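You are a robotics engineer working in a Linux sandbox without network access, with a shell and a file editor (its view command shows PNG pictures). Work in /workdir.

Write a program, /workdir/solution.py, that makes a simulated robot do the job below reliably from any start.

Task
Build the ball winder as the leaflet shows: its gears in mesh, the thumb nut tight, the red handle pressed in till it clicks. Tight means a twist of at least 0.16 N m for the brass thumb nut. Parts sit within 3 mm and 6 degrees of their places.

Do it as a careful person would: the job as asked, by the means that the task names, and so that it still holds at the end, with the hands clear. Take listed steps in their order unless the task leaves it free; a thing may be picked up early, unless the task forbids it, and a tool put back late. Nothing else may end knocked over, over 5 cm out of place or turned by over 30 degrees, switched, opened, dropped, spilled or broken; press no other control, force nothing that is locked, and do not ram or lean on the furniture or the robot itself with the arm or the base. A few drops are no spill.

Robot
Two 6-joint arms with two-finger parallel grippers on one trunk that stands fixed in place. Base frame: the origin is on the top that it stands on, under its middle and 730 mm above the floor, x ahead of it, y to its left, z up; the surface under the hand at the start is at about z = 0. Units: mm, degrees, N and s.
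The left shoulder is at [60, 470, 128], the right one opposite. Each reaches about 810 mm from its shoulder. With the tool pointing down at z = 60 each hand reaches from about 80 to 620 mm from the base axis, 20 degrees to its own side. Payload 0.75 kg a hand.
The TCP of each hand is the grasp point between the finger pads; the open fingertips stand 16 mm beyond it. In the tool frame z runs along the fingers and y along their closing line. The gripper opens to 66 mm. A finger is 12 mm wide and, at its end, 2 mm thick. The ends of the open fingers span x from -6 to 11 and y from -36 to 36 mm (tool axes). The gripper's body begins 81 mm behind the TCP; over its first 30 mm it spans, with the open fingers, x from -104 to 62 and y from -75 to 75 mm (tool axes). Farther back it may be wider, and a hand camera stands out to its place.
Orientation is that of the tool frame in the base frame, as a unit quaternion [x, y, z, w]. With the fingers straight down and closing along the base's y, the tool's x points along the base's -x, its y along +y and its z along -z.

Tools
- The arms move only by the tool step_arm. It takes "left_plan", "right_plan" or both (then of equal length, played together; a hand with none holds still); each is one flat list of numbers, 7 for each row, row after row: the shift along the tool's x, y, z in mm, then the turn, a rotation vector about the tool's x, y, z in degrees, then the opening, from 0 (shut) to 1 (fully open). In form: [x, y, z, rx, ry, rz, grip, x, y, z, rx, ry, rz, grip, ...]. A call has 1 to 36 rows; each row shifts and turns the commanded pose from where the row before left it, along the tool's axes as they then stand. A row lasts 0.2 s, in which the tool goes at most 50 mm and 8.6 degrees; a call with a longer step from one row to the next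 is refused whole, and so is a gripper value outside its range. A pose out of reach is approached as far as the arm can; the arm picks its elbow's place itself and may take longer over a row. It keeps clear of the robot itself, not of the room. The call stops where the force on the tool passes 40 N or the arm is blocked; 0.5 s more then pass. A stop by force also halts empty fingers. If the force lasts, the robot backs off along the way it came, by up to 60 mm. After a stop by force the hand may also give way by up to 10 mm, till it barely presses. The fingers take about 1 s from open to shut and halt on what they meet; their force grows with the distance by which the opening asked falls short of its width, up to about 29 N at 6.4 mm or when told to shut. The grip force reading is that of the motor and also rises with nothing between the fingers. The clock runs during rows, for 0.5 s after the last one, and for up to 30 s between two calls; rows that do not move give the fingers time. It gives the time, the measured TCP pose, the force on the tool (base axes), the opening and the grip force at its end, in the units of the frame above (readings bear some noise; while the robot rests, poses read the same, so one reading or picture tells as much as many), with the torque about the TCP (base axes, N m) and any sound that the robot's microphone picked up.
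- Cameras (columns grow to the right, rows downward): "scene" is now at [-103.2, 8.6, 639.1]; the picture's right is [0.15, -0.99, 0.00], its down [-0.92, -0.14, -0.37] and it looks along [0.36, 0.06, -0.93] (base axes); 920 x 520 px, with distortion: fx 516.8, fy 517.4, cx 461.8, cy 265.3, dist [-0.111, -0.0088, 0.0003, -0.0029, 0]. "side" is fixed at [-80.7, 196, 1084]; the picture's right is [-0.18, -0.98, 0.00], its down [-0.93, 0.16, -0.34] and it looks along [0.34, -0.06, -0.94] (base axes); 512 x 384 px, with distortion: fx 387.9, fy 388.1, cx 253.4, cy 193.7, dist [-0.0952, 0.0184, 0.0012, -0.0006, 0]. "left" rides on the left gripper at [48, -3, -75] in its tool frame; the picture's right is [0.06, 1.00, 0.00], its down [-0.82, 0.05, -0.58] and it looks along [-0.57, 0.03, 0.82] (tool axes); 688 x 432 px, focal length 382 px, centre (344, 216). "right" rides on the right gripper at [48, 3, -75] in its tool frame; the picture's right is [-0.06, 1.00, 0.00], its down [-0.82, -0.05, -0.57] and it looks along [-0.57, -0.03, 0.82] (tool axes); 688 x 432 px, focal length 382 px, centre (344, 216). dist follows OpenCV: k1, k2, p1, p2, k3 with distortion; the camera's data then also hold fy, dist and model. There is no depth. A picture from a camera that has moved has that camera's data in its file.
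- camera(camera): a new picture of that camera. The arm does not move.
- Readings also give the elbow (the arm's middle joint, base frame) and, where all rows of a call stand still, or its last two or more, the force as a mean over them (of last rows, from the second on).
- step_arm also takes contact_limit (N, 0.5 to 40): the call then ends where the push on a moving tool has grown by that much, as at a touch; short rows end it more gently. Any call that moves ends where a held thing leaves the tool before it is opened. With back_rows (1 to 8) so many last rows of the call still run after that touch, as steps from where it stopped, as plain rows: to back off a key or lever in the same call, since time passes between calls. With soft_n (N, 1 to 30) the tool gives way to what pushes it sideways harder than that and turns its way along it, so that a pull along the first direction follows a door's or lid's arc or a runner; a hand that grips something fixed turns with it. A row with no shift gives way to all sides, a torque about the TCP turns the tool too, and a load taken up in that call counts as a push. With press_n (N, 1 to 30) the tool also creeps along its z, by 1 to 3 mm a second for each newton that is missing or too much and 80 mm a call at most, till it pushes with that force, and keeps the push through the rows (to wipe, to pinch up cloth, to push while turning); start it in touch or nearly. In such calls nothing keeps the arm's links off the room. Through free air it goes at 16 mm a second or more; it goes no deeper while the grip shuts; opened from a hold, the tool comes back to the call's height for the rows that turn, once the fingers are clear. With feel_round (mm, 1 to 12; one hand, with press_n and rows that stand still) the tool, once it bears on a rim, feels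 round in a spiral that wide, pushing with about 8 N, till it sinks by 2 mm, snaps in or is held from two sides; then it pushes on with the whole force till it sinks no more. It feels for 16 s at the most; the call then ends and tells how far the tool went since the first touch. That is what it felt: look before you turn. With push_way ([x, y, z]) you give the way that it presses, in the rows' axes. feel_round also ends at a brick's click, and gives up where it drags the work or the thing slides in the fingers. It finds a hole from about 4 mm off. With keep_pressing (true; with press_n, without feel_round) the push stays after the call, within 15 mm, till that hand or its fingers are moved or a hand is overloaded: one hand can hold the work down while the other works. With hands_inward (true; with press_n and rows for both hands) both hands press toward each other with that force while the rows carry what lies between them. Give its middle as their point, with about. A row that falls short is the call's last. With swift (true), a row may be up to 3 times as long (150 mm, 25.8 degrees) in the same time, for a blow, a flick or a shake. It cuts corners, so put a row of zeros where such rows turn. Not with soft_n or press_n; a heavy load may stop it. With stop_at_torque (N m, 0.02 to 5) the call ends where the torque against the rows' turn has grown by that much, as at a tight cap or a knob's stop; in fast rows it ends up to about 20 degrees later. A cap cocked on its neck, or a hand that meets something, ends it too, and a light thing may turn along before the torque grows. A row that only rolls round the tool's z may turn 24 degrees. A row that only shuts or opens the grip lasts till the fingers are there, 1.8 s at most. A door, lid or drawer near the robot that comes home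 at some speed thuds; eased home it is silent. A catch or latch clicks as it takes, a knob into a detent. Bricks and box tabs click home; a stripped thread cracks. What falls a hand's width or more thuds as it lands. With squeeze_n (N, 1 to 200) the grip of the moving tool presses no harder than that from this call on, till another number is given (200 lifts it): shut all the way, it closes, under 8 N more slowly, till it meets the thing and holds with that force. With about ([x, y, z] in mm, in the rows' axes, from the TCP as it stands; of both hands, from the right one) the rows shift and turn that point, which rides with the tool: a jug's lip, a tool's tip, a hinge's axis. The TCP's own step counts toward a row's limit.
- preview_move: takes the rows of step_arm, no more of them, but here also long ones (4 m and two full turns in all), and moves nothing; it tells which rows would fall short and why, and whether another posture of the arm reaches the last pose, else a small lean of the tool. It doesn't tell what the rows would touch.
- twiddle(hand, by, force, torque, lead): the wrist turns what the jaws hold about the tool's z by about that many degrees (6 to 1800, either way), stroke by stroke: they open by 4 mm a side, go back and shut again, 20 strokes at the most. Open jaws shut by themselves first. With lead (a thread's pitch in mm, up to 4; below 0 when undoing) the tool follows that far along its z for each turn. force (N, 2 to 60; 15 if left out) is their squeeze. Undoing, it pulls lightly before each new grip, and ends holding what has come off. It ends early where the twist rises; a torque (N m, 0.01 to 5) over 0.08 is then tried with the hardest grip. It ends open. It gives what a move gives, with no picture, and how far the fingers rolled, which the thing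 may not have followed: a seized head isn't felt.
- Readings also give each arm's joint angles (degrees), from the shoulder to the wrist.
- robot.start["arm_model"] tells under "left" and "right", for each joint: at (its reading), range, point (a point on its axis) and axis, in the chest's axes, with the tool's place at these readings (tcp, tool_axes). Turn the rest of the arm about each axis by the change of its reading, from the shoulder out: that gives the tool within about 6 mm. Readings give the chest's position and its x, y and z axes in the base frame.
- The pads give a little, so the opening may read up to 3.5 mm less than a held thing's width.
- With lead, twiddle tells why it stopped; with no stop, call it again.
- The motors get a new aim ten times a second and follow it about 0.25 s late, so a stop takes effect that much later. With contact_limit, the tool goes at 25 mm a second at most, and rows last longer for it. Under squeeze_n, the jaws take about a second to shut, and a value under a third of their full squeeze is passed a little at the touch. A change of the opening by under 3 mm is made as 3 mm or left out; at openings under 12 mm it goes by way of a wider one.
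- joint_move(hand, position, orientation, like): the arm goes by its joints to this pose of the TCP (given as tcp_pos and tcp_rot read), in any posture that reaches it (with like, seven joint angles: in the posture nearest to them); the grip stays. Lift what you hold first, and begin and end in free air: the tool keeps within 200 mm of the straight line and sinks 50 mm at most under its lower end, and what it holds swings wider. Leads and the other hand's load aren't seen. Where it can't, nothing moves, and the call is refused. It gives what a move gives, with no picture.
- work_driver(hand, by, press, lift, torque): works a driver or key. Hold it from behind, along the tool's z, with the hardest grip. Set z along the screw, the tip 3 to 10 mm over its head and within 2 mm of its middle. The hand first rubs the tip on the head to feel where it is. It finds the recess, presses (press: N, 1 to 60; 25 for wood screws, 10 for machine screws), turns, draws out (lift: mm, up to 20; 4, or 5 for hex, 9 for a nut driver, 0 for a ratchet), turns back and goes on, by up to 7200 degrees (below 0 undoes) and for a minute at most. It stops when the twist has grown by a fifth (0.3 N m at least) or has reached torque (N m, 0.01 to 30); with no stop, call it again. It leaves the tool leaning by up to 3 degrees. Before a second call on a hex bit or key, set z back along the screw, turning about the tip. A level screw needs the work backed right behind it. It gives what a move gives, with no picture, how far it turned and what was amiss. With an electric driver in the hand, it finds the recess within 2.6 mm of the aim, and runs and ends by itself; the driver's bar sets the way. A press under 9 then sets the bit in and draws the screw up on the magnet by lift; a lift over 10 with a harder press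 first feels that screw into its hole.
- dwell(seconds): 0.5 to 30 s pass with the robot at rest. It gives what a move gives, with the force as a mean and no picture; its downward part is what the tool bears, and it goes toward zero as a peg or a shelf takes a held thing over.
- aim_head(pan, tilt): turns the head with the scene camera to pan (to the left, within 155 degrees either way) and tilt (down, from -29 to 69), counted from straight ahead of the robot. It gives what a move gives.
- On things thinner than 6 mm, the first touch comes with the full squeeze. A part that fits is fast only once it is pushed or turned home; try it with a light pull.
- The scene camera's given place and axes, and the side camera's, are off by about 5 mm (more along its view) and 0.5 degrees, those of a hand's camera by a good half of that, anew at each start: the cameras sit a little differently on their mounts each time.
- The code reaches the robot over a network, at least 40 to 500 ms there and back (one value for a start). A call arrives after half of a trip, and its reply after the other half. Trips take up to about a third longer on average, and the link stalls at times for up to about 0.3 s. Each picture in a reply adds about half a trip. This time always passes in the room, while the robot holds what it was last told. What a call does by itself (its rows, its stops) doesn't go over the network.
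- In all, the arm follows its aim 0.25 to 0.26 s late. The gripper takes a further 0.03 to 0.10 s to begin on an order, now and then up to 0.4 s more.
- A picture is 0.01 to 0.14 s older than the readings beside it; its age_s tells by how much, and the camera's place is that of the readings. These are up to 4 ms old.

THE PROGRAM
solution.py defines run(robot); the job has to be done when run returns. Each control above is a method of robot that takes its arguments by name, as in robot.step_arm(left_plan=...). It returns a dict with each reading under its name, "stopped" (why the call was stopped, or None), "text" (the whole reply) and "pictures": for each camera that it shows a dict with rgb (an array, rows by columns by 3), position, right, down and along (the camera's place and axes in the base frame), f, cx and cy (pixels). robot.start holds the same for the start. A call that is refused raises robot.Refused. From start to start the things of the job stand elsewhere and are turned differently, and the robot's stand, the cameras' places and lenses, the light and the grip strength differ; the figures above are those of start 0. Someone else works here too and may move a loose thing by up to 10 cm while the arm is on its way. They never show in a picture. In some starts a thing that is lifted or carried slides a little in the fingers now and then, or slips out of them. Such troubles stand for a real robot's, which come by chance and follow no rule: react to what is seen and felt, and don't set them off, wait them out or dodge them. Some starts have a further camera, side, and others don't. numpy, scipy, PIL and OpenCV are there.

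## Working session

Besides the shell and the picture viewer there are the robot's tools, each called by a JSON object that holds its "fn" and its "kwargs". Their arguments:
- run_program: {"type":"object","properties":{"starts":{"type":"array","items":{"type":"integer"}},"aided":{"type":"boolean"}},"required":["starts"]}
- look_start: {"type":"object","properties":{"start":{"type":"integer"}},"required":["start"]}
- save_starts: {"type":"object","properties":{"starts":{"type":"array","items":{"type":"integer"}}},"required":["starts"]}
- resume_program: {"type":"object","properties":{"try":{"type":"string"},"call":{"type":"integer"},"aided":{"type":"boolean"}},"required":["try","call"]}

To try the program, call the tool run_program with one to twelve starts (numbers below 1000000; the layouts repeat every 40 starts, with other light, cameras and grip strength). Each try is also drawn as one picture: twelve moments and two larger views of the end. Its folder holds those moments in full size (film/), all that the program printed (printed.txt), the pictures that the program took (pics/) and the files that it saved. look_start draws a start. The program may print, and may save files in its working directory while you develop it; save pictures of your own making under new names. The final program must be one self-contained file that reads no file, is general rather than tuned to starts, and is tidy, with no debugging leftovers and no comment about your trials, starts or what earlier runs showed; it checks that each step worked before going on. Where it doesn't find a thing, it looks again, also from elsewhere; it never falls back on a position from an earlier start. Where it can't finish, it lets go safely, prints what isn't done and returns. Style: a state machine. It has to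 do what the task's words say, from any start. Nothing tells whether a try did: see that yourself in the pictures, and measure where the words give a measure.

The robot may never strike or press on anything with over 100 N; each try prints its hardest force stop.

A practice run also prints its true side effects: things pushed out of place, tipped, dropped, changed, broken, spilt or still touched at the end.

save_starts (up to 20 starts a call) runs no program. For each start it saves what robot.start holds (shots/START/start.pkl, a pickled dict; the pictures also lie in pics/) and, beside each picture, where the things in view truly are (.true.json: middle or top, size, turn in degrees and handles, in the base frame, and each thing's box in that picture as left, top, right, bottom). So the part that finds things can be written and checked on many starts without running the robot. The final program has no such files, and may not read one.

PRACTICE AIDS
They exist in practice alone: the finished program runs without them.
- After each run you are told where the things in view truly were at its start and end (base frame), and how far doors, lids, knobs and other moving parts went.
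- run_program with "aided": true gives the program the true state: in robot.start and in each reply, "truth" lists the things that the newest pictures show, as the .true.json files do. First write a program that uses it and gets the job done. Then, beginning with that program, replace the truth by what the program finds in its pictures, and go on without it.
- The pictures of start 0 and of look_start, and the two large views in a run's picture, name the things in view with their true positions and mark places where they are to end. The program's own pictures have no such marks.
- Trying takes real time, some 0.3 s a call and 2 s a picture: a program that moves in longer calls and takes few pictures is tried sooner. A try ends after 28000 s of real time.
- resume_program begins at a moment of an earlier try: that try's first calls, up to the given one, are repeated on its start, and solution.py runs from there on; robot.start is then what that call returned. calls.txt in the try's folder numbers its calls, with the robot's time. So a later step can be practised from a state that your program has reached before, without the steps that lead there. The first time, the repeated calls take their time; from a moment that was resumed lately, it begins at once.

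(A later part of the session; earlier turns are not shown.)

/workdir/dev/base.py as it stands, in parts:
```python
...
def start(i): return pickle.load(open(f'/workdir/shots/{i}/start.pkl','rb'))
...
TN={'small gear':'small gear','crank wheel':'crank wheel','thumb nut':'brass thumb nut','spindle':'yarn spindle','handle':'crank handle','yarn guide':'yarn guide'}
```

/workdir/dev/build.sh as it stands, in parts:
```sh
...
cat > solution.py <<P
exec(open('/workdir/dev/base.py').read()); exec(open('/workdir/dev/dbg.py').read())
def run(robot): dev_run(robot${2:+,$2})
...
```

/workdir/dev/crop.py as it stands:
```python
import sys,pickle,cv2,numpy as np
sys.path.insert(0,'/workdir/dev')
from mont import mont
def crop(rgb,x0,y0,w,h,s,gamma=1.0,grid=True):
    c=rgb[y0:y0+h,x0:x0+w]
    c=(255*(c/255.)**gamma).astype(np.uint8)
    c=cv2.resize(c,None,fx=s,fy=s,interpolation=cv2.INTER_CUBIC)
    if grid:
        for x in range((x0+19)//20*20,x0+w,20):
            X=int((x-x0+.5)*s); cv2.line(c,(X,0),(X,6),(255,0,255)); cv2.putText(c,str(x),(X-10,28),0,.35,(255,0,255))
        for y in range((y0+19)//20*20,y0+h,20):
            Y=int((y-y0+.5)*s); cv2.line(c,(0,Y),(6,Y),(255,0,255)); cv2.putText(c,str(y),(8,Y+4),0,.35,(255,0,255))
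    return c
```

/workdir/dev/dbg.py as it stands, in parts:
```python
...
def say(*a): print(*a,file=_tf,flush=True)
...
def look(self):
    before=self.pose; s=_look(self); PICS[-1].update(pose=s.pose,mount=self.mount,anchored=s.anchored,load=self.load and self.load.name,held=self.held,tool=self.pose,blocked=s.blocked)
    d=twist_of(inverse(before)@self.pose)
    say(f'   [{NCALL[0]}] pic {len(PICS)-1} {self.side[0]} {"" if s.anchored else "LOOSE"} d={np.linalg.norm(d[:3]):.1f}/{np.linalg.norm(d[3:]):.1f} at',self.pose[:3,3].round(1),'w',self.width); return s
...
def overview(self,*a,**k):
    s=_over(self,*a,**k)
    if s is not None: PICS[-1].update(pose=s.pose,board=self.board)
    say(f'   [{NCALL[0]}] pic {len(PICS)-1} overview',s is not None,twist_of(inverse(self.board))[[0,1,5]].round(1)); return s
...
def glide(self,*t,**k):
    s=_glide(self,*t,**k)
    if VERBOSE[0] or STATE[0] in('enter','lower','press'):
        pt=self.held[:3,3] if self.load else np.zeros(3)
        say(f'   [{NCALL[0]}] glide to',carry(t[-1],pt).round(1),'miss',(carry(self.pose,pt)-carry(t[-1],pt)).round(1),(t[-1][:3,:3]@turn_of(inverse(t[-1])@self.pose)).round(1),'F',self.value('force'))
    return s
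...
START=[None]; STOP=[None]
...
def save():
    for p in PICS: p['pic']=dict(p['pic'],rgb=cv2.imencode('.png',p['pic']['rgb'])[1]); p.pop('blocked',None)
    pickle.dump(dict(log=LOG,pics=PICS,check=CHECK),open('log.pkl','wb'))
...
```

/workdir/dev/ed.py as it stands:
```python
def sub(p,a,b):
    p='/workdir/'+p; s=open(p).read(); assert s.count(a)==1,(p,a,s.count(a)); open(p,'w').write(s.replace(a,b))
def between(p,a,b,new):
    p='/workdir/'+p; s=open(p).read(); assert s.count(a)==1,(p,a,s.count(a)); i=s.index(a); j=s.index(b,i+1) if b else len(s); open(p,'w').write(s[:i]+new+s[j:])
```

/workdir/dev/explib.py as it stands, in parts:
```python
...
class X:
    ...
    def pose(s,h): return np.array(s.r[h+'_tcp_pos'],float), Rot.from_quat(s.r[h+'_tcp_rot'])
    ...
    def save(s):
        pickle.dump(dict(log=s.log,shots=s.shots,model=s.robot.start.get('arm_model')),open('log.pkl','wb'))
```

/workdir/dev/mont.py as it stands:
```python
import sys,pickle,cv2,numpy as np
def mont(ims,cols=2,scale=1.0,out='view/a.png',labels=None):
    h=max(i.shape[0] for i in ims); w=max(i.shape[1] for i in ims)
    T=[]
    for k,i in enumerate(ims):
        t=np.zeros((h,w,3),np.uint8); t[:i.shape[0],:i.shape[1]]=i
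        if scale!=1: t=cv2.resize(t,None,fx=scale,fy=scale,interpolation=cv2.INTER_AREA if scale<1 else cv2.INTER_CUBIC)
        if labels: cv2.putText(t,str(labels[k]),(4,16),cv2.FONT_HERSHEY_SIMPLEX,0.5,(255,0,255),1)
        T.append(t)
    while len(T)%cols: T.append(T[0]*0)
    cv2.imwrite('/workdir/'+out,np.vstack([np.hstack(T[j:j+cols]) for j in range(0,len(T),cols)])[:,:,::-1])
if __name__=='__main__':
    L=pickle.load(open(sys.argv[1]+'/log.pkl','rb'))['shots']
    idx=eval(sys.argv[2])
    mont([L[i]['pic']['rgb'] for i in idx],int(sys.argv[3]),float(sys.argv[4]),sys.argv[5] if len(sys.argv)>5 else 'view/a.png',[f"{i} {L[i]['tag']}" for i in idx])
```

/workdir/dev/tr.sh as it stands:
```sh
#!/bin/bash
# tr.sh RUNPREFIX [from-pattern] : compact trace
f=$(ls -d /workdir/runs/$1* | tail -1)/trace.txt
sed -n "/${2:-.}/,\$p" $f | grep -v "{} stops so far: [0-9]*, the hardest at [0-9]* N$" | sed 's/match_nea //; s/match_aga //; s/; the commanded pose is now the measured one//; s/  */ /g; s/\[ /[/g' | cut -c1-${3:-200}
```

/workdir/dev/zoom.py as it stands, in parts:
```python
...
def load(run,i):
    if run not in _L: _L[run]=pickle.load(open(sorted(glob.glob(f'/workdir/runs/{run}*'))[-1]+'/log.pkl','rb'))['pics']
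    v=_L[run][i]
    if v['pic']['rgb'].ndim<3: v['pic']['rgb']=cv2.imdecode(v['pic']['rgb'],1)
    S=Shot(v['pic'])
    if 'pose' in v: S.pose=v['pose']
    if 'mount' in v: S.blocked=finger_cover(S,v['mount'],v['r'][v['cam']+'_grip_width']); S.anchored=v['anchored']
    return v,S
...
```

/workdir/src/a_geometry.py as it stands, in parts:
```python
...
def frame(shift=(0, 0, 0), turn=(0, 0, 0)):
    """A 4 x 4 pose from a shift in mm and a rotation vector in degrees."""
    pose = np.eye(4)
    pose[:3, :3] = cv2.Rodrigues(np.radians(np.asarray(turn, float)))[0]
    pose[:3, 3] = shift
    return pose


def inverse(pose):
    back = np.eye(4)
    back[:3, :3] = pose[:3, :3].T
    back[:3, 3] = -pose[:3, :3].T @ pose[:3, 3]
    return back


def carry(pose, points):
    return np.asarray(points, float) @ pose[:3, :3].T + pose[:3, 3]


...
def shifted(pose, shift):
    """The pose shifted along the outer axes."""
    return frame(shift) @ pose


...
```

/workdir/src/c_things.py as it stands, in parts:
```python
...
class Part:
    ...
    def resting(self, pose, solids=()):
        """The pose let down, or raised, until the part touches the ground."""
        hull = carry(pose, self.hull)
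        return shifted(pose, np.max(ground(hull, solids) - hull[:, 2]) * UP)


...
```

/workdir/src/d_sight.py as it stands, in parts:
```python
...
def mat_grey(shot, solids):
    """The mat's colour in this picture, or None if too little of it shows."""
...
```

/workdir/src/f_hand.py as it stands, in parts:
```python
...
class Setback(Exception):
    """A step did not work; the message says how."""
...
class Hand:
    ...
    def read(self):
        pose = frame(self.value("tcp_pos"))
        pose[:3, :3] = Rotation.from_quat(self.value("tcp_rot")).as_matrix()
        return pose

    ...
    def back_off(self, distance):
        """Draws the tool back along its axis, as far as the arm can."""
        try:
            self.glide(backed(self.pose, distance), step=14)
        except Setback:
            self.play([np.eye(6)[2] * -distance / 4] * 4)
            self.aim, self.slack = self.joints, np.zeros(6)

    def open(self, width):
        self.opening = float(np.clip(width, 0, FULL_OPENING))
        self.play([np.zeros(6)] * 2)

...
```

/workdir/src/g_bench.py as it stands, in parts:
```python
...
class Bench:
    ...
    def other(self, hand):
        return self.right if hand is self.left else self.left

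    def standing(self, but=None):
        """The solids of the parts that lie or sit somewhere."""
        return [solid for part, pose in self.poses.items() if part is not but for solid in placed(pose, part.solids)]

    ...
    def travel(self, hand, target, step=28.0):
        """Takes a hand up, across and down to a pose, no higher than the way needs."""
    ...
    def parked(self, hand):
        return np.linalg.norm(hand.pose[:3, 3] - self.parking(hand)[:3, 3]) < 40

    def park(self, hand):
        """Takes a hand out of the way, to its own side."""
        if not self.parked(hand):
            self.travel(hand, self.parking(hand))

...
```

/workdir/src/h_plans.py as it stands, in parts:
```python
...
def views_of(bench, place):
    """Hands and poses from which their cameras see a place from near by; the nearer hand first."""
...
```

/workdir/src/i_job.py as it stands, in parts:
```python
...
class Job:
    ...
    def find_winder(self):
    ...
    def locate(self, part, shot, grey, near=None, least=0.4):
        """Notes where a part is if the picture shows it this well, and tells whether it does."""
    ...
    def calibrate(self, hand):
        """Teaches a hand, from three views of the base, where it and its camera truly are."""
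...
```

```bash
cd /workdir && ls runs/*/log.pkl | tr '\n' ' '; echo; dev/tr.sh 025_start103 "== survey .4[0-9]" 200 | head -70; dev/tr.sh 025_start100 "== choose .259" 200 | head -110
```

```text
runs/004_start0/log.pkl runs/005_start0/log.pkl runs/006_start1/log.pkl runs/006_start2/log.pkl runs/006_start3/log.pkl runs/007_start10/log.pkl runs/008_start0/log.pkl runs/009_start0/log.pkl runs/010_start0/log.pkl runs/012_start0/log.pkl runs/013_start0/log.pkl runs/014_start0/log.pkl runs/015_start1/log.pkl runs/015_start2/log.pkl runs/015_start3/log.pkl runs/020_start17/log.pkl runs/021_start22/log.pkl runs/022_start22/log.pkl runs/023_start17/log.pkl runs/024_start65/log.pkl runs/024_start77/log.pkl runs/025_start88/log.pkl 
== survey [43] t=66.5 real=96 spindle right
 [45] pic 16 overview True [-0.2 -0.2 -0. ]
 find_part spindle q0.77 [-22.2 227.5 8.6] tilt 0.0 yaw 0.1
 find_part crank wheel q0.80 [38.4 -240.1 8.7] tilt 0.1 yaw -1.4
 find_part thumb nut q0.92 [103.4 -21. 8.9] tilt 0.0 yaw 0.0
 find_part handle q0.90 [80.6 121.1 14.5] tilt 85.5 yaw 110.3
 find_part yarn guide q0.91 [105.6 245.1 10.7] tilt 0.6 yaw -1.0
== choose [45] t=71.4 real=102 spindle right
 [48] pic 18 l d=6.2/4.6 at [-13.3 77.1 166.2] w 66.1
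 [50] pic 19 l d=1.4/3.7 at [0.3 30.7 163.5] w 66.1
 [52] pic 20 l d=1.1/0.8 at [18.8 9. 164.2] w 66.1
== approach [52] t=88.9 real=116 spindle left
 [54] pic 21 l d=2.6/0.2 at [-23.9 225.2 175. ] w 60.0
 match_lyi spindle q0.27 [-17. 223.3 10. ] tilt 0.1 yaw 0.1
 find_part spindle q0.26 [-48.4 278.4 60.1] tilt 106.2 yaw 28.0
 SETBACK the spindle is not where it was
== recover [54] t=92.9 real=134 spindle left
== survey [56] t=105.4 real=141 spindle left
 [58] pic 22 overview True [-0.2 -0.2 0. ]
 find_part spindle q0.57 [66.2 185.4 19.7] tilt 48.0 yaw -123.6
 find_part crank wheel q0.79 [38.4 -240.2 8.6] tilt 0.1 yaw -1.4
 find_part thumb nut q0.90 [103.4 -21.1 8.9] tilt 0.0 yaw 0.0
 find_part handle q0.88 [81. 121.1 13.8] tilt 85.2 yaw 110.4
 find_part yarn guide q0.76 [105.7 245.1 10.8] tilt 0.6 yaw -1.1
== search [58] t=109.6 real=174 spindle left
 [60] pic 23 l d=0.3/0.3 at [13. 200. 166.3] w 66.1
 find_part spindle q0.33 [137.9 372.9 50. ] tilt 101.9 yaw 19.8
 [62] pic 24 l d=0.9/0.6 at [32.8 208.4 166.6] w 66.1
 find_part spindle q0.24 [-62.7 -291.6 55.5] tilt 103.1 yaw -174.3
 [64] pic 25 l d=0.8/0.2 at [24.6 212.9 164.4] w 66.1
 find_part spindle q0.21 [29.2 222. 8.7] tilt 0.5 yaw 0.1
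 [66] pic 26 l d=0.3/0.1 at [-33.2 240.5 163.1] w 66.1
 find_part spindle q0.38 [99.4 307.7 8.9] tilt 0.1 yaw 0.0
 [68] pic 27 l d=0.2/0.1 at [64.1 236.9 165.5] w 66.1
 find_part spindle q0.37 [198.2 200.7 3.7] tilt 9.7 yaw -135.3
 [70] pic 28 l d=0.6/0.2 at [162.9 236.5 129.3] w 66.1
 find_part spindle q0.28 [270.4 141.1 -0.6] tilt 0.5 yaw -0.0
 [72] pic 29 l d=0.7/0.1 at [-30.9 93.9 128. ] w 66.1
 find_part spindle q0.19 [27. -202.8 20.5] tilt 12.2 yaw -179.7
 [74] pic 30 l d=0.5/0.1 at [66.2 89.2 128.5] w 66.1
 find_part spindle q0.20 [35.5 -197.7 19.2] tilt 8.3 yaw 179.5
 [76] pic 31 l d=0.8/0.1 at [164.5 88.4 128.1] w 66.1
 find_part spindle q0.28 [63.5 -54.5 89.6] tilt 108.5 yaw -171.2
 [79] pic 32 r d=0.7/0.1 at [-35.9 -82. 119.1] w 65.8
 find_part spindle q0.33 [201.7 152.9 48.1] tilt 106.1 yaw 34.5
 [81] pic 33 r d=0.5/0.1 at [64.7 -89.6 129.8] w 65.8
 find_part spindle q0.36 [60.8 262.8 12.7] tilt 12.9 yaw -46.1
 [83] pic 34 r d=0.4/0.1 at [164.3 -89.9 130.1] w 65.8
 find_part spindle q0.13 [179.3 -100.3 3.5] tilt 9.8 yaw -135.1
 [85] pic 35 r d=0.5/0.2 at [-30.8 -235.9 133.8] w 65.8
 find_part spindle q0.09 [274.7 91.9 -0.5] tilt 0.0 yaw -0.0
 [87] pic 36 r d=0.5/0.1 at [63.4 -237.8 129.2] w 65.8
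 find_part spindle q0.20 [89.8 102.7 33.7] tilt 45.1 yaw -178.5
 [89] pic 37 r LOOSE d=0.0/0.0 at [162.9 -238.8 129.8] w 65.8
 find_part spindle q0.20 [219.8 -257.7 -0.1] tilt 0.1 yaw 0.0
 SETBACK the spindle is nowhere to be seen
== recover [89] t=266.8 real=370 spindle left
== survey [91] t=272.2 real=374 spindle left
 [93] pic 38 overview True [-0.2 -0.2 0. ]
 find_part spindle q0.33 [270.3 65.2 0.5] tilt 0.1 yaw -0.0
 find_part crank wheel q0.80 [38.4 -240.2 8.6] tilt 0.1 yaw -1.4
 find_part thumb nut q0.90 [103.4 -21.1 8.9] tilt 0.0 yaw 0.0
 find_part handle q0.86 [81.4 121.2 13.6] tilt 85.5 yaw 110.7
 find_part yarn guide q0.92 [105.7 245.1 10.7] tilt 0.6 yaw -1.2
 [95] pic 39 overview True [-0.3 -0.3 0. ]
 find_part spindle q0.60 [66.6 185.6 19.2] tilt 48.1 yaw -103.0
== search [95] t=292.8 real=429 spindle left
 [97] pic 40 l d=0.1/0.1 at [19.5 209.4 164.3] w 66.1
 find_part spindle q0.22 [33.7 -203.3 21.5] tilt 15.8 yaw -180.0
 [99] pic 41 l d=0.2/0.1 at [16.7 202.4 165.2] w 66.1
== choose [259] t=554.3 real=785 yarn guide right
== approach [259] t=554.3 real=785 yarn guide left
 [261] pic 64 l d=1.1/0.1 at [89.3 241.1 128.5] w 32.7
 match_lyi yarn guide q0.77 [104.3 245.8 11.1] tilt 0.5 yaw -0.4
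 [262] settle 0x [0.6 -1.1 1.1] F [0.0, -0.9, 5.4]
 [263] pic 65 l d=0.4/0.1 at [99.7 244.5 93.5] w 32.7
 match_lyi yarn guide q0.71 [104.3 245.9 11.1] tilt 0.5 yaw -0.3
== take [263] t=561.7 real=791 yarn guide left
 [265] settle 0x [0.3 -0.7 -1. ] F [1.0, -1.3, 5.1]
 [268] pic 66 l d=0.2/0.1 at [104.2 246.2 102.8] w 12.6
 yarn guide q0.56 [105.1 246.9 40.9] tilt 1.2 yaw -1.1
== route [268] t=569.0 real=799 yarn guide left
== sight [268] t=569.0 real=799 yarn guide left
 [271] pic 67 l d=0.9/0.2 at [-0.3 135.7 111.4] w 12.6
 yarn guide q0.74 [47.5 138.3 77. ] tilt 51.9 yaw 2.6
== enter [271] t=573.8 real=804 yarn guide left
 [272] glide to [0. 120. 44.] miss [1. -2. 0.8] [-0.8 0.1 -0.6] F [0.1, -2.3, 3.0]
 [273] glide to [0. 120. 41.8] miss [-0.5 0.6 0.2] [-0. 0.5 -0.4] F [2.3, -0.3, 4.3]
 [274] glide to [0. 120. 39.] miss [-0.3 0.6 -0.2] [0.2 0.2 0.2] F [2.1, -1.4, 4.7]
 [275] glide to [0. 120. 35.8] miss [-0.9 0.5 -1. ] [0.4 0.3 0. ] F [0.9, 1.1, 3.1]
 [276] glide to [0. 120. 31.8] miss [-0.1 0.4 0.3] [0.1 -0. 0.1] F [0.4, -2.0, 3.9]
== press [276] t=584.2 real=815 yarn guide left
 [277] glide to [0. 120. 21.] miss [0. 0.1 1.4] [-0. -0.1 0.1] F [1.2, -1.7, 4.7]
 [278] push (10, 8) {'push_way': [-0.6420347269710632, 0.029018873017788847, 0.7661261739243537]} tcp [-1.9 118.2 64.1] tilt 40.1 F [3.0, -1.9, 7.4] T [0.21, 0.23, -0.21]
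 [279] push (1, 6) {} tcp [-2.1 118.3 63.8] tilt 40.2 F [0.5, -0.6, 3.9] T [0.06, 0.09, -0.03]
== release [279] t=590.6 real=824 yarn guide left
== verify [281] t=595.8 real=830 yarn guide left
 [282] pic 68 l d=0.9/0.2 at [24.5 119.9 95.6] w 31.8
 yarn guide q0.32 [0.3 118.3 4.8] tilt 0.4 yaw 0.1
 SETBACK the yarn guide is not in its seat
== recover [282] t=595.8 real=832 yarn guide left
== survey [284] t=600.0 real=834 yarn guide left
 [286] pic 69 overview True [-1.2 0. -0.4]
 find_part yarn guide q0.69 [-59.4 128.2 43.7] tilt 89.7 yaw 87.0
== search [286] t=603.8 real=867 yarn guide left
 [288] pic 70 l d=0.2/0.1 at [-34.3 128.5 161. ] w 66.0
 find_part yarn guide q0.71 [-58.6 128. 43.6] tilt 91.2 yaw 87.4
== choose [288] t=637.4 real=894 yarn guide left
== approach [288] t=637.4 real=896 yarn guide left
 [291] pic 71 l d=4.0/0.7 at [-49.6 139.5 111.3] w 33.0
 match_lyi yarn guide q0.78 [-63.2 125. 45.7] tilt 94.3 yaw 86.4
 [292] settle 0x [-0.2 -1.2 1.7] F [-0.1, 10.7, -1.1]
 [293] pic 72 l LOOSE d=0.0/0.0 at [-46. 125. 74.1] w 33.0
 match_lyi yarn guide q0.95 [-58.1 126.5 47.4] tilt 91.4 yaw 87.4
== take [293] t=661.4 real=915 yarn guide left
 [295] settle 0x [-0.1 -0.5 -1.2] F [-1.0, -1.7, 5.0]
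 [298] pic 73 l LOOSE d=0.0/0.0 at [-36.2 126.6 87.1] w 12.3
 yarn guide q1.00 [-57.3 127.3 76.4] tilt 90.6 yaw 88.1
== route [298] t=670.1 real=923 yarn guide left
== set_down [298] t=670.1 real=923 yarn guide left
 [301] settle 1x [0.3 0.2 -3.1] F [3.0, -10.2, 16.0]
== survey [303] t=687.0 real=944 yarn guide left
 [305] pic 74 overview True [-1.2 -0.1 -0.4]
 find_part yarn guide q0.74 [99. -56.4 14.4] tilt 88.1 yaw 136.0
== search [305] t=694.2 real=959 yarn guide left
 [307] pic 75 r d=0.5/0.1 at [132.7 -42.5 114.7] w 66.0
 find_part yarn guide q0.37 [161.1 1.1 17.9] tilt 92.5 yaw -44.6
 [309] pic 76 r d=0.1/0.0 at [112.7 -30. 130.8] w 66.0
 find_part yarn guide q0.84 [98.7 -53. 21.1] tilt 92.8 yaw 134.9
== choose [309] t=726.8 real=986 yarn guide left
== approach [309] t=726.8 real=989 yarn guide right
 [311] pic 77 r d=0.3/0.1 at [119.3 -33.2 84.6] w 33.0
 match_lyi yarn guide q0.67 [98.9 -53.7 19.6] tilt 91.1 yaw 135.6
 [312] settle 0x [1.1 0. -1.4] F [0.0, 3.0, 5.0]
 [313] pic 78 r d=0.4/0.0 at [119.3 -33.1 53.6] w 33.0
 match_lyi yarn guide q0.69 [99.6 -53.2 17. ] tilt 89.7 yaw 135.3
== take [313] t=737.3 real=1000 yarn guide right
 [316] settle 1x [-0.5 0.3 -1. ] F [-5.5, -15.5, -0.3]
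 [319] pic 79 r d=0.1/0.0 at [119.7 -31.3 58.5] w 12.3
 yarn guide q0.79 [98.4 -52.7 45.8] tilt 90.0 yaw 134.8
== route [319] t=747.2 real=1010 yarn guide right
== hand_over [319] t=747.2 real=1010 yarn guide right
 [321] pic 80 r d=0.5/0.3 at [64.5 -49.2 186.4] w 12.3
 yarn guide q0.67 [59.8 -60.8 155.5] tilt 44.3 yaw 147.9
 [323] settle 0x [0.8 -0.3 1.2] F [-4.8, 9.0, -3.0]
 [324] pic 81 l d=0.6/0.1 at [82.4 10.9 229.3] w 38.7
 yarn guide q0.54 [59.7 -61.7 154.9] tilt 44.4 yaw 149.2
 [325] settle 0x [-0.4 -0.3 0.5] F [-3.8, 6.2, -1.1]
 [326] pic 82 l d=0.4/0.1 at [80.9 -6.9 213.9] w 38.7
 yarn guide q0.42 [60.3 -60.8 154.9] tilt 44.2 yaw 150.1
 [329] settle 2x [-0.6 -0.6 -0.4] F [-6.4, 8.8, -2.8]
 [335] pic 83 l d=0.1/0.1 at [80. -22. 200.6] w 12.6
 yarn guide q0.73 [109.3 -67. 177.3] tilt 66.6 yaw -166.3
== route [335] t=777.1 real=1042 yarn guide left
== set_down [335] t=777.1 real=1042 yarn guide left
 [338] settle 1x [-1.8 -0.5 0.3] F [1.7, 1.8, 7.3]
== survey [340] t=792.5 real=1061 yarn guide left
 [342] pic 84 overview True [-1.2 -0.1 -0.4]
 find_part yarn guide q0.80 [64.1 -80.3 18.5] tilt 96.2 yaw 152.2
== search [342] t=797.8 real=1075 yarn guide left
 [344] pic 85 r d=0.3/0.2 at [84.1 -59. 119.7] w 66.0
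 find_part yarn guide q0.33 [79.1 -90.5 14.5] tilt 90.4 yaw 164.6
 [346] pic 86 r d=0.5/0.1 at [70.3 -49.8 129.5] w 66.0
 find_part yarn guide q0.48 [96.7 -9.2 22.7] tilt 81.1 yaw -28.2
== choose [346] t=829.9 real=1106 yarn guide left
== approach [346] t=829.9 real=1108 yarn guide right
 [348] pic 87 r d=0.2/0.1 at [87. -31.3 92.1] w 23.7
 match_lyi yarn guide q0.18 [98.2 -9.5 23. ] tilt 81.1 yaw -29.7
 find_part yarn guide q0.37 [65.8 -38.2 19.7] tilt 100.0 yaw 137.8
 SETBACK the yarn guide is not where it was
== recover [348] t=841.3 real=1118 yarn guide right
== survey [350] t=849.5 real=1122 yarn guide right
 [352] pic 88 overview True [-1.2 -0.1 -0.4]
 find_part yarn guide q0.80 [64.1 -80.5 18.3] tilt 95.8 yaw 152.4
== search [352] t=854.2 real=1136 yarn guide right
 [354] pic 89 r d=0.4/0.1 at [77.8 -63.1 119.3] w 65.7
 find_part yarn guide q0.41 [66.5 -20.8 34.7] tilt 82.4 yaw -0.0
 [356] pic 90 r d=0.0/0.0 at [84.7 -55.9 129.9] w 65.7
 find_part yarn guide q0.34 [78.4 -89.1 13.8] tilt 92.3 yaw 165.0
 [358] pic 91 r d=0.2/0.0 at [70.3 -47.9 128.8] w 65.7
```

View /workdir/runs/025_start103/film.png

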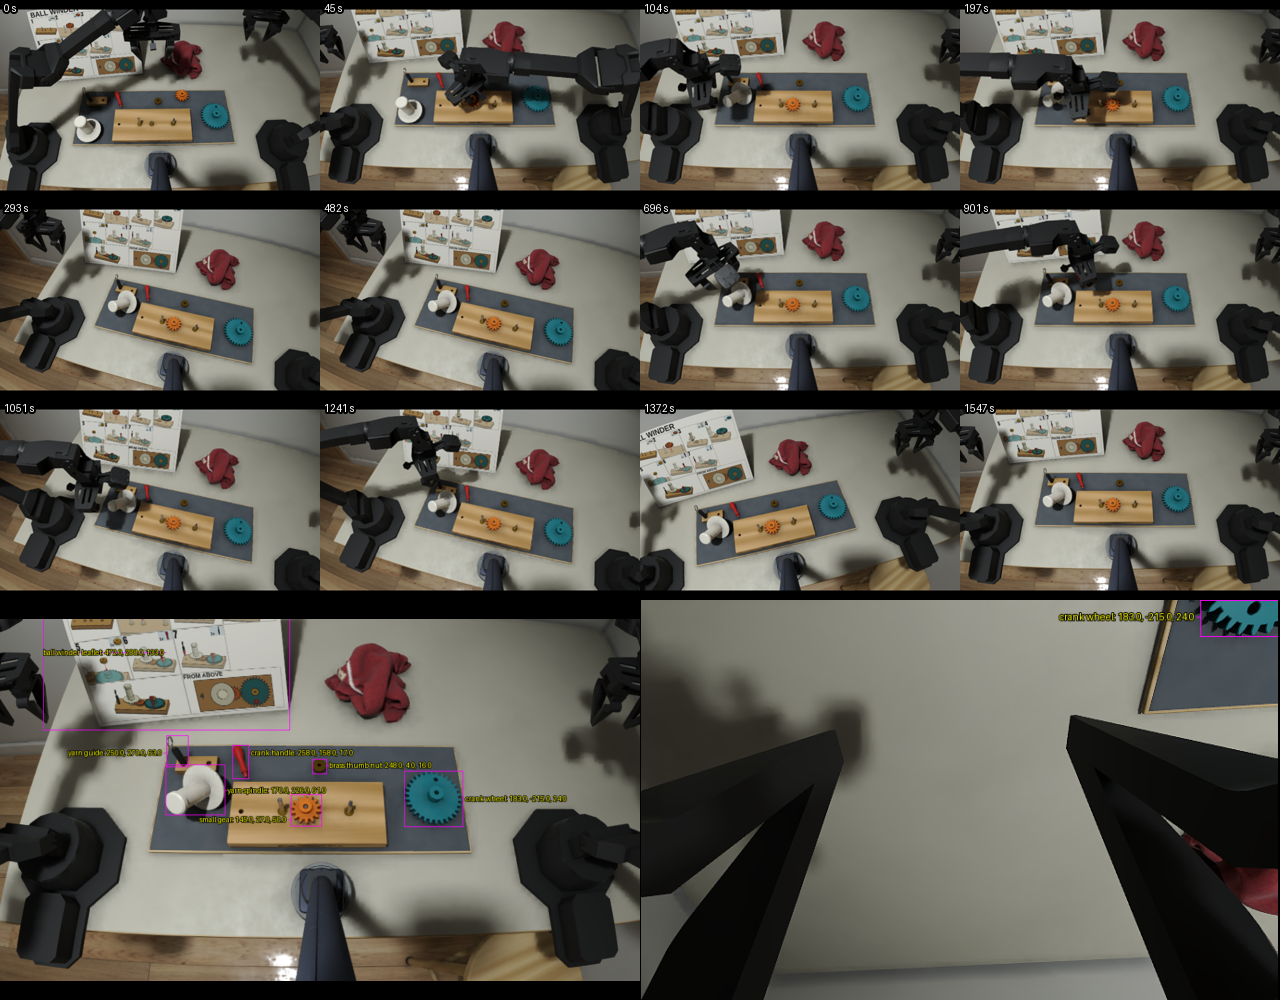

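```bash
cd /workdir && python3 -c "
import json,glob
f=sorted(glob.glob('shots/22/pics/*scene*.true.json'))[0]; d=json.load(open(f)); print(json.dumps(d)[:1500])"; cat dev/base.py dev/zoom.py; df -h /workdir | tail -1
```

```text
{"time_s": 0.0, "things": [{"name": "small gear", "centre": [287.0, 69.0, 20.0], "size": [55.0, 54.0, 22.0], "yaw": 160.0, "tilt": 0, "foot_top_z": [9.0, 31.0], "box": [447, 203, 484, 240]}, {"name": "yarn spindle", "centre": [98.0, 234.0, 67.0], "size": [88.0, 88.0, 115.0], "yaw": 32.0, "tilt": 0, "foot_top_z": [9.0, 124.0], "box": [278, 276, 348, 351]}, {"name": "crank wheel", "centre": [295.0, -110.0, 24.0], "size": [111.0, 111.0, 30.0], "yaw": 94.0, "tilt": 0, "foot_top_z": [9.0, 39.0], "box": [550, 201, 627, 271]}, {"name": "yarn guide", "centre": [250.0, 220.0, 63.0], "size": [14.0, 23.0, 105.0], "yaw": -90.0, "tilt": 0, "foot_top_z": [11.0, 116.0], "box": [342, 184, 362, 228]}, {"name": "brass thumb nut", "centre": [315.0, 161.0, 9.0], "size": [27.0, 27.0, 14.0], "yaw": -87.0, "tilt": 17, "foot_top_z": [-2.0, 20.0], "box": [399, 191, 418, 206]}, {"name": "crank handle", "centre": [211.0, 240.0, 17.0], "size": [19.0, 19.0, 71.0], "yaw": 131.0, "tilt": 86, "foot_top_z": [3.0, 31.0], "box": [327, 225, 346, 272]}, {"name": "red jumper", "centre": [466.0, -157.0, 24.0], "corners": [[369.0, -216.0, 2.0], [544.0, -256.0, 2.0], [540.0, -109.0, 3.0], [421.0, -88.0, 13.0]], "top_z": 88.0, "own_corners": [[479.0, -61.0, 5.0], [554.0, -243.0, 3.0], [491.0, -200.0, 8.0], [411.0, -162.0, 3.0]], "lies_open": 0.2, "neck": [532.0, -133.0, 1.0], "box": [560, 94, 684, 211]}, {"name": "winder project board", "centre": [190.0, -30.0, 14.0], "size": [600.0, 230.0, 27.0], "yaw": -90.0, "tilt
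import numpy as np, cv2, pickle, sys, json, glob, time, os
from scipy.optimize import least_squares
np.set_printoptions(precision=2,suppress=True,linewidth=200)
sys.path.insert(0,'/workdir/dev')
from mont import mont
from crop import crop
for _f in sorted(glob.glob('/workdir/src/*.py')): exec(compile(open(_f).read(),_f,'exec'))
def tcp(r,h):
    T=np.eye(4); T[:3,:3]=Rotation.from_quat(r[h+'_tcp_rot']).as_matrix(); T[:3,3]=r[h+'_tcp_pos']; return T
def draw(rgb,shot,outl,col=(0,255,0),s=1,rad=14):
    im=rgb
    uv=shot.project(outl[:,:3])
    for u,v in uv:
        if -50<u<2000 and -50<v<2000: cv2.circle(im,(int(((u+.5)*s-.5)*16),int(((v+.5)*s-.5)*16)),rad,col,-1,cv2.LINE_AA,4)
    return im
def big(rgb,s=1,gamma=.75):
    return cv2.resize((255*(rgb/255.)**gamma).astype(np.uint8),None,fx=s,fy=s,interpolation=cv2.INTER_CUBIC)
def start(i): return pickle.load(open(f'/workdir/shots/{i}/start.pkl','rb'))
def truth(i): return {x['name']:x for f in glob.glob(f'/workdir/shots/{i}/pics/*.true.json') for x in json.load(open(f))['things']}
TN={'small gear':'small gear','crank wheel':'crank wheel','thumb nut':'brass thumb nut','spindle':'yarn spindle','handle':'crank handle','yarn guide':'yarn guide'}
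exec(open('/workdir/dev/base.py').read())
BY={p.name:p for p in PARTS}; _L={}
def load(run,i):
    if run not in _L: _L[run]=pickle.load(open(sorted(glob.glob(f'/workdir/runs/{run}*'))[-1]+'/log.pkl','rb'))['pics']
    v=_L[run][i]
    if v['pic']['rgb'].ndim<3: v['pic']['rgb']=cv2.imdecode(v['pic']['rgb'],1)
    S=Shot(v['pic'])
    if 'pose' in v: S.pose=v['pose']
    if 'mount' in v: S.blocked=finger_cover(S,v['mount'],v['r'][v['cam']+'_grip_width']); S.anchored=v['anchored']
    return v,S
def zoom(v,S,items,box,s=3,gamma=.6):
    im=big(v['pic']['rgb'],s,gamma); back=inverse(S.pose)
    for part,T,col in items:
        e=moved(back@T,part_edges(part,S.pose[:3,3],T,FIXTURES)); draw(im,S,e[S.sees(e[:,:3])],col,s,16)
    x0,y0,x1,y1=[int(b*s) for b in box]; return im[y0:y1,x0:x1]
if __name__=='__main__' and len(sys.argv)>1:
    ims=[];labs=[]
    for run,i in eval(sys.argv[1]):
        v,S=load(run,i); items=[(BY[v['load']],v['tool']@v['held'],(0,255,0))] if v.get('load') and len(sys.argv)<5 else []
        ims.append(zoom(v,S,items,eval(sys.argv[2]))); labs.append(f'{run[1:3]}.{run[9:]}:{i}')
    mont(ims,int(sys.argv[3]),1.0,labels=labs)
/dev/vda        252G  2.3G   79G   3% /
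```

```bash
cd /workdir && python3 - <<'P'
exec(open('dev/ed.py').read())
sub('dev/dbg.py',"cv2.imencode('.png',p['pic']['rgb'])[1]","cv2.imencode('.jpg',p['pic']['rgb'],[cv2.IMWRITE_JPEG_QUALITY,96 if len(PICS)<170 else 90,cv2.IMWRITE_JPEG_SAMPLING_FACTOR,cv2.IMWRITE_JPEG_SAMPLING_FACTOR_444])[1]")
P
cat > dev/collect.py <<'P'
# practice only: lets each part fall on its way and takes pictures of where it lies, with the truth
def collect(robot):
    rng=np.random.default_rng()
    START[0]=dict(robot.start,pictures={k:dict(v,rgb=v['rgb'][:8,:8]) for k,v in robot.start['pictures'].items()})
    job=Job(robot); b=job.bench
    try:
        job.find_winder(); order=[GEAR,GUIDE,NUT,HANDLE,WHEEL,SPINDLE]; done={}
        for k,part in enumerate(order):
            try:
                job.todo=order[k:]; job.setbacks=job.grasps=0; job.failed=[]; state=job.survey
                while state.__name__!='route':
                    if state.__name__=='search': raise Setback('skip')
                    state=state()
                hand=job.hand; here=hand.pose; foot=(here@hand.held)[:3,3]; seat=np.array(SEATS[part].place,float)
                shift=(seat-foot)*rng.uniform(.25,1.0); shift[2]=rng.uniform(45,75)
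                b.travel(hand,shifted(here,shift))
                if part in PEGS: hand.look(); PICS[-1]['tag']=('held',part.name)
                hand.glide(hand.pose@frame(turn=(rng.normal()*6,rng.normal()*6,0)))
                hand.open(hand.width+14); hand.load=None; hand.glide(shifted(hand.pose,70*UP)); b.park(hand)
                for pan,tilt in HEAD_VIEWS[1::-1]:
                    shot=b.overview(pan,tilt); PICS[-1]['tag']=('head',part.name)
                t=[x for x in PICS[-1]['truth'] if x['name']==TN[part.name]]
                if not t: say('LOST',part.name); continue
                c=carry(inverse(b.kit),t[0]['centre']); say('TRUTH',part.name,c.round(),t[0]['tilt'])
                PICS[-1]['true']=PICS[-2]['true']=t[0]
                if not job.locate(part,shot,mat_grey(shot,FIXTURES+b.standing()),c): b.poses[part]=part.resting(frame(c))
                for h,view in list(views_of(b,c))[:2]:
                    b.park(b.other(h)); job.calibrate(h); h.opening=FULL_OPENING; b.travel(h,view); h.look(); PICS[-1].update(tag=('hand',part.name),true=t[0])
            except Setback as e:
                say('skipped',part.name,e)
                for h in b.hands:
                    h.load=None
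                    if not b.parked(h): h.open(FULL_OPENING); h.back_off(50)
    except Exception: say(traceback.format_exc()); print(traceback.format_exc()[-400:])
    finally: save()
P
cat > solution.py <<'P'
exec(open('/workdir/dev/base.py').read()); exec(open('/workdir/dev/dbg.py').read()); exec(open('/workdir/dev/collect.py').read())
def run(robot): collect(robot)
P
python3 -c "
import pickle
D=pickle.load(open('/workdir/runs/004_start0/log.pkl','rb'))
P=D['pics'] if isinstance(D,dict) else None
print(type(D), [ (type(p.get('truth')), p.get('truth')[:1] if p.get('truth') else None) for p in P[:1]] if P else '')"; grep -n "truth" dev/explib.py dev/an_*.py dev/t?.py | head
```

```text
dev/explib.py:39:        s.shots.append(dict(cam=cam,tag=tag,pic=p,r={a:b for a,b in s.r.items() if a!='pictures'},truth=r.get('truth')))
dev/an_col.py:4:    s=start(i); t=truth(i); S=Shot(s['pictures']['scene'])
dev/an_drift.py:10:    L=pickle.load(open(f'/workdir/runs/{run}/log.pkl','rb')); t=truth(i); s=start(i)
dev/an_leaf.py:3:    t=truth(i); b=np.array(t['yarn guide']['centre'])-(105,245,0); b[2]=0
dev/an_reach.py:4:    s=start(i); t=truth(i); Cs=[Chain(s['arm_model'][h],s) for h in('left','right')]
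dev/t1.py:5:    print(run,len(P),'aided' if any(p.get('truth') for p in P) else '', [(i,p['load'][0]) for i,p in enumerate(P) if p.get('load') in('handle','yarn guide')])
dev/t1.py:7:        if p.get('truth') and p.get('load')=='handle':
dev/t1.py:8:            print([t for t in p['truth'] if 'handle' in t['name']] if isinstance(p['truth'],list) else p['truth']); breakTraceback (most recent call last):
  File "<string>", line 4, in <module>
    P=D['pics'] if isinstance(D,dict) else None
      ~^^^^^^^^
KeyError: 'pics'
```

```bash
cd /workdir && sed -i "s/t=\[x for x in PICS\[-1\]\['truth'\] if/tr=PICS[-1]['truth']; tr=tr['things'] if isinstance(tr,dict) else tr\n                t=[x for x in tr if/" dev/collect.py && python3 -m py_compile dev/collect.py && echo ok
```

```text
ok
```

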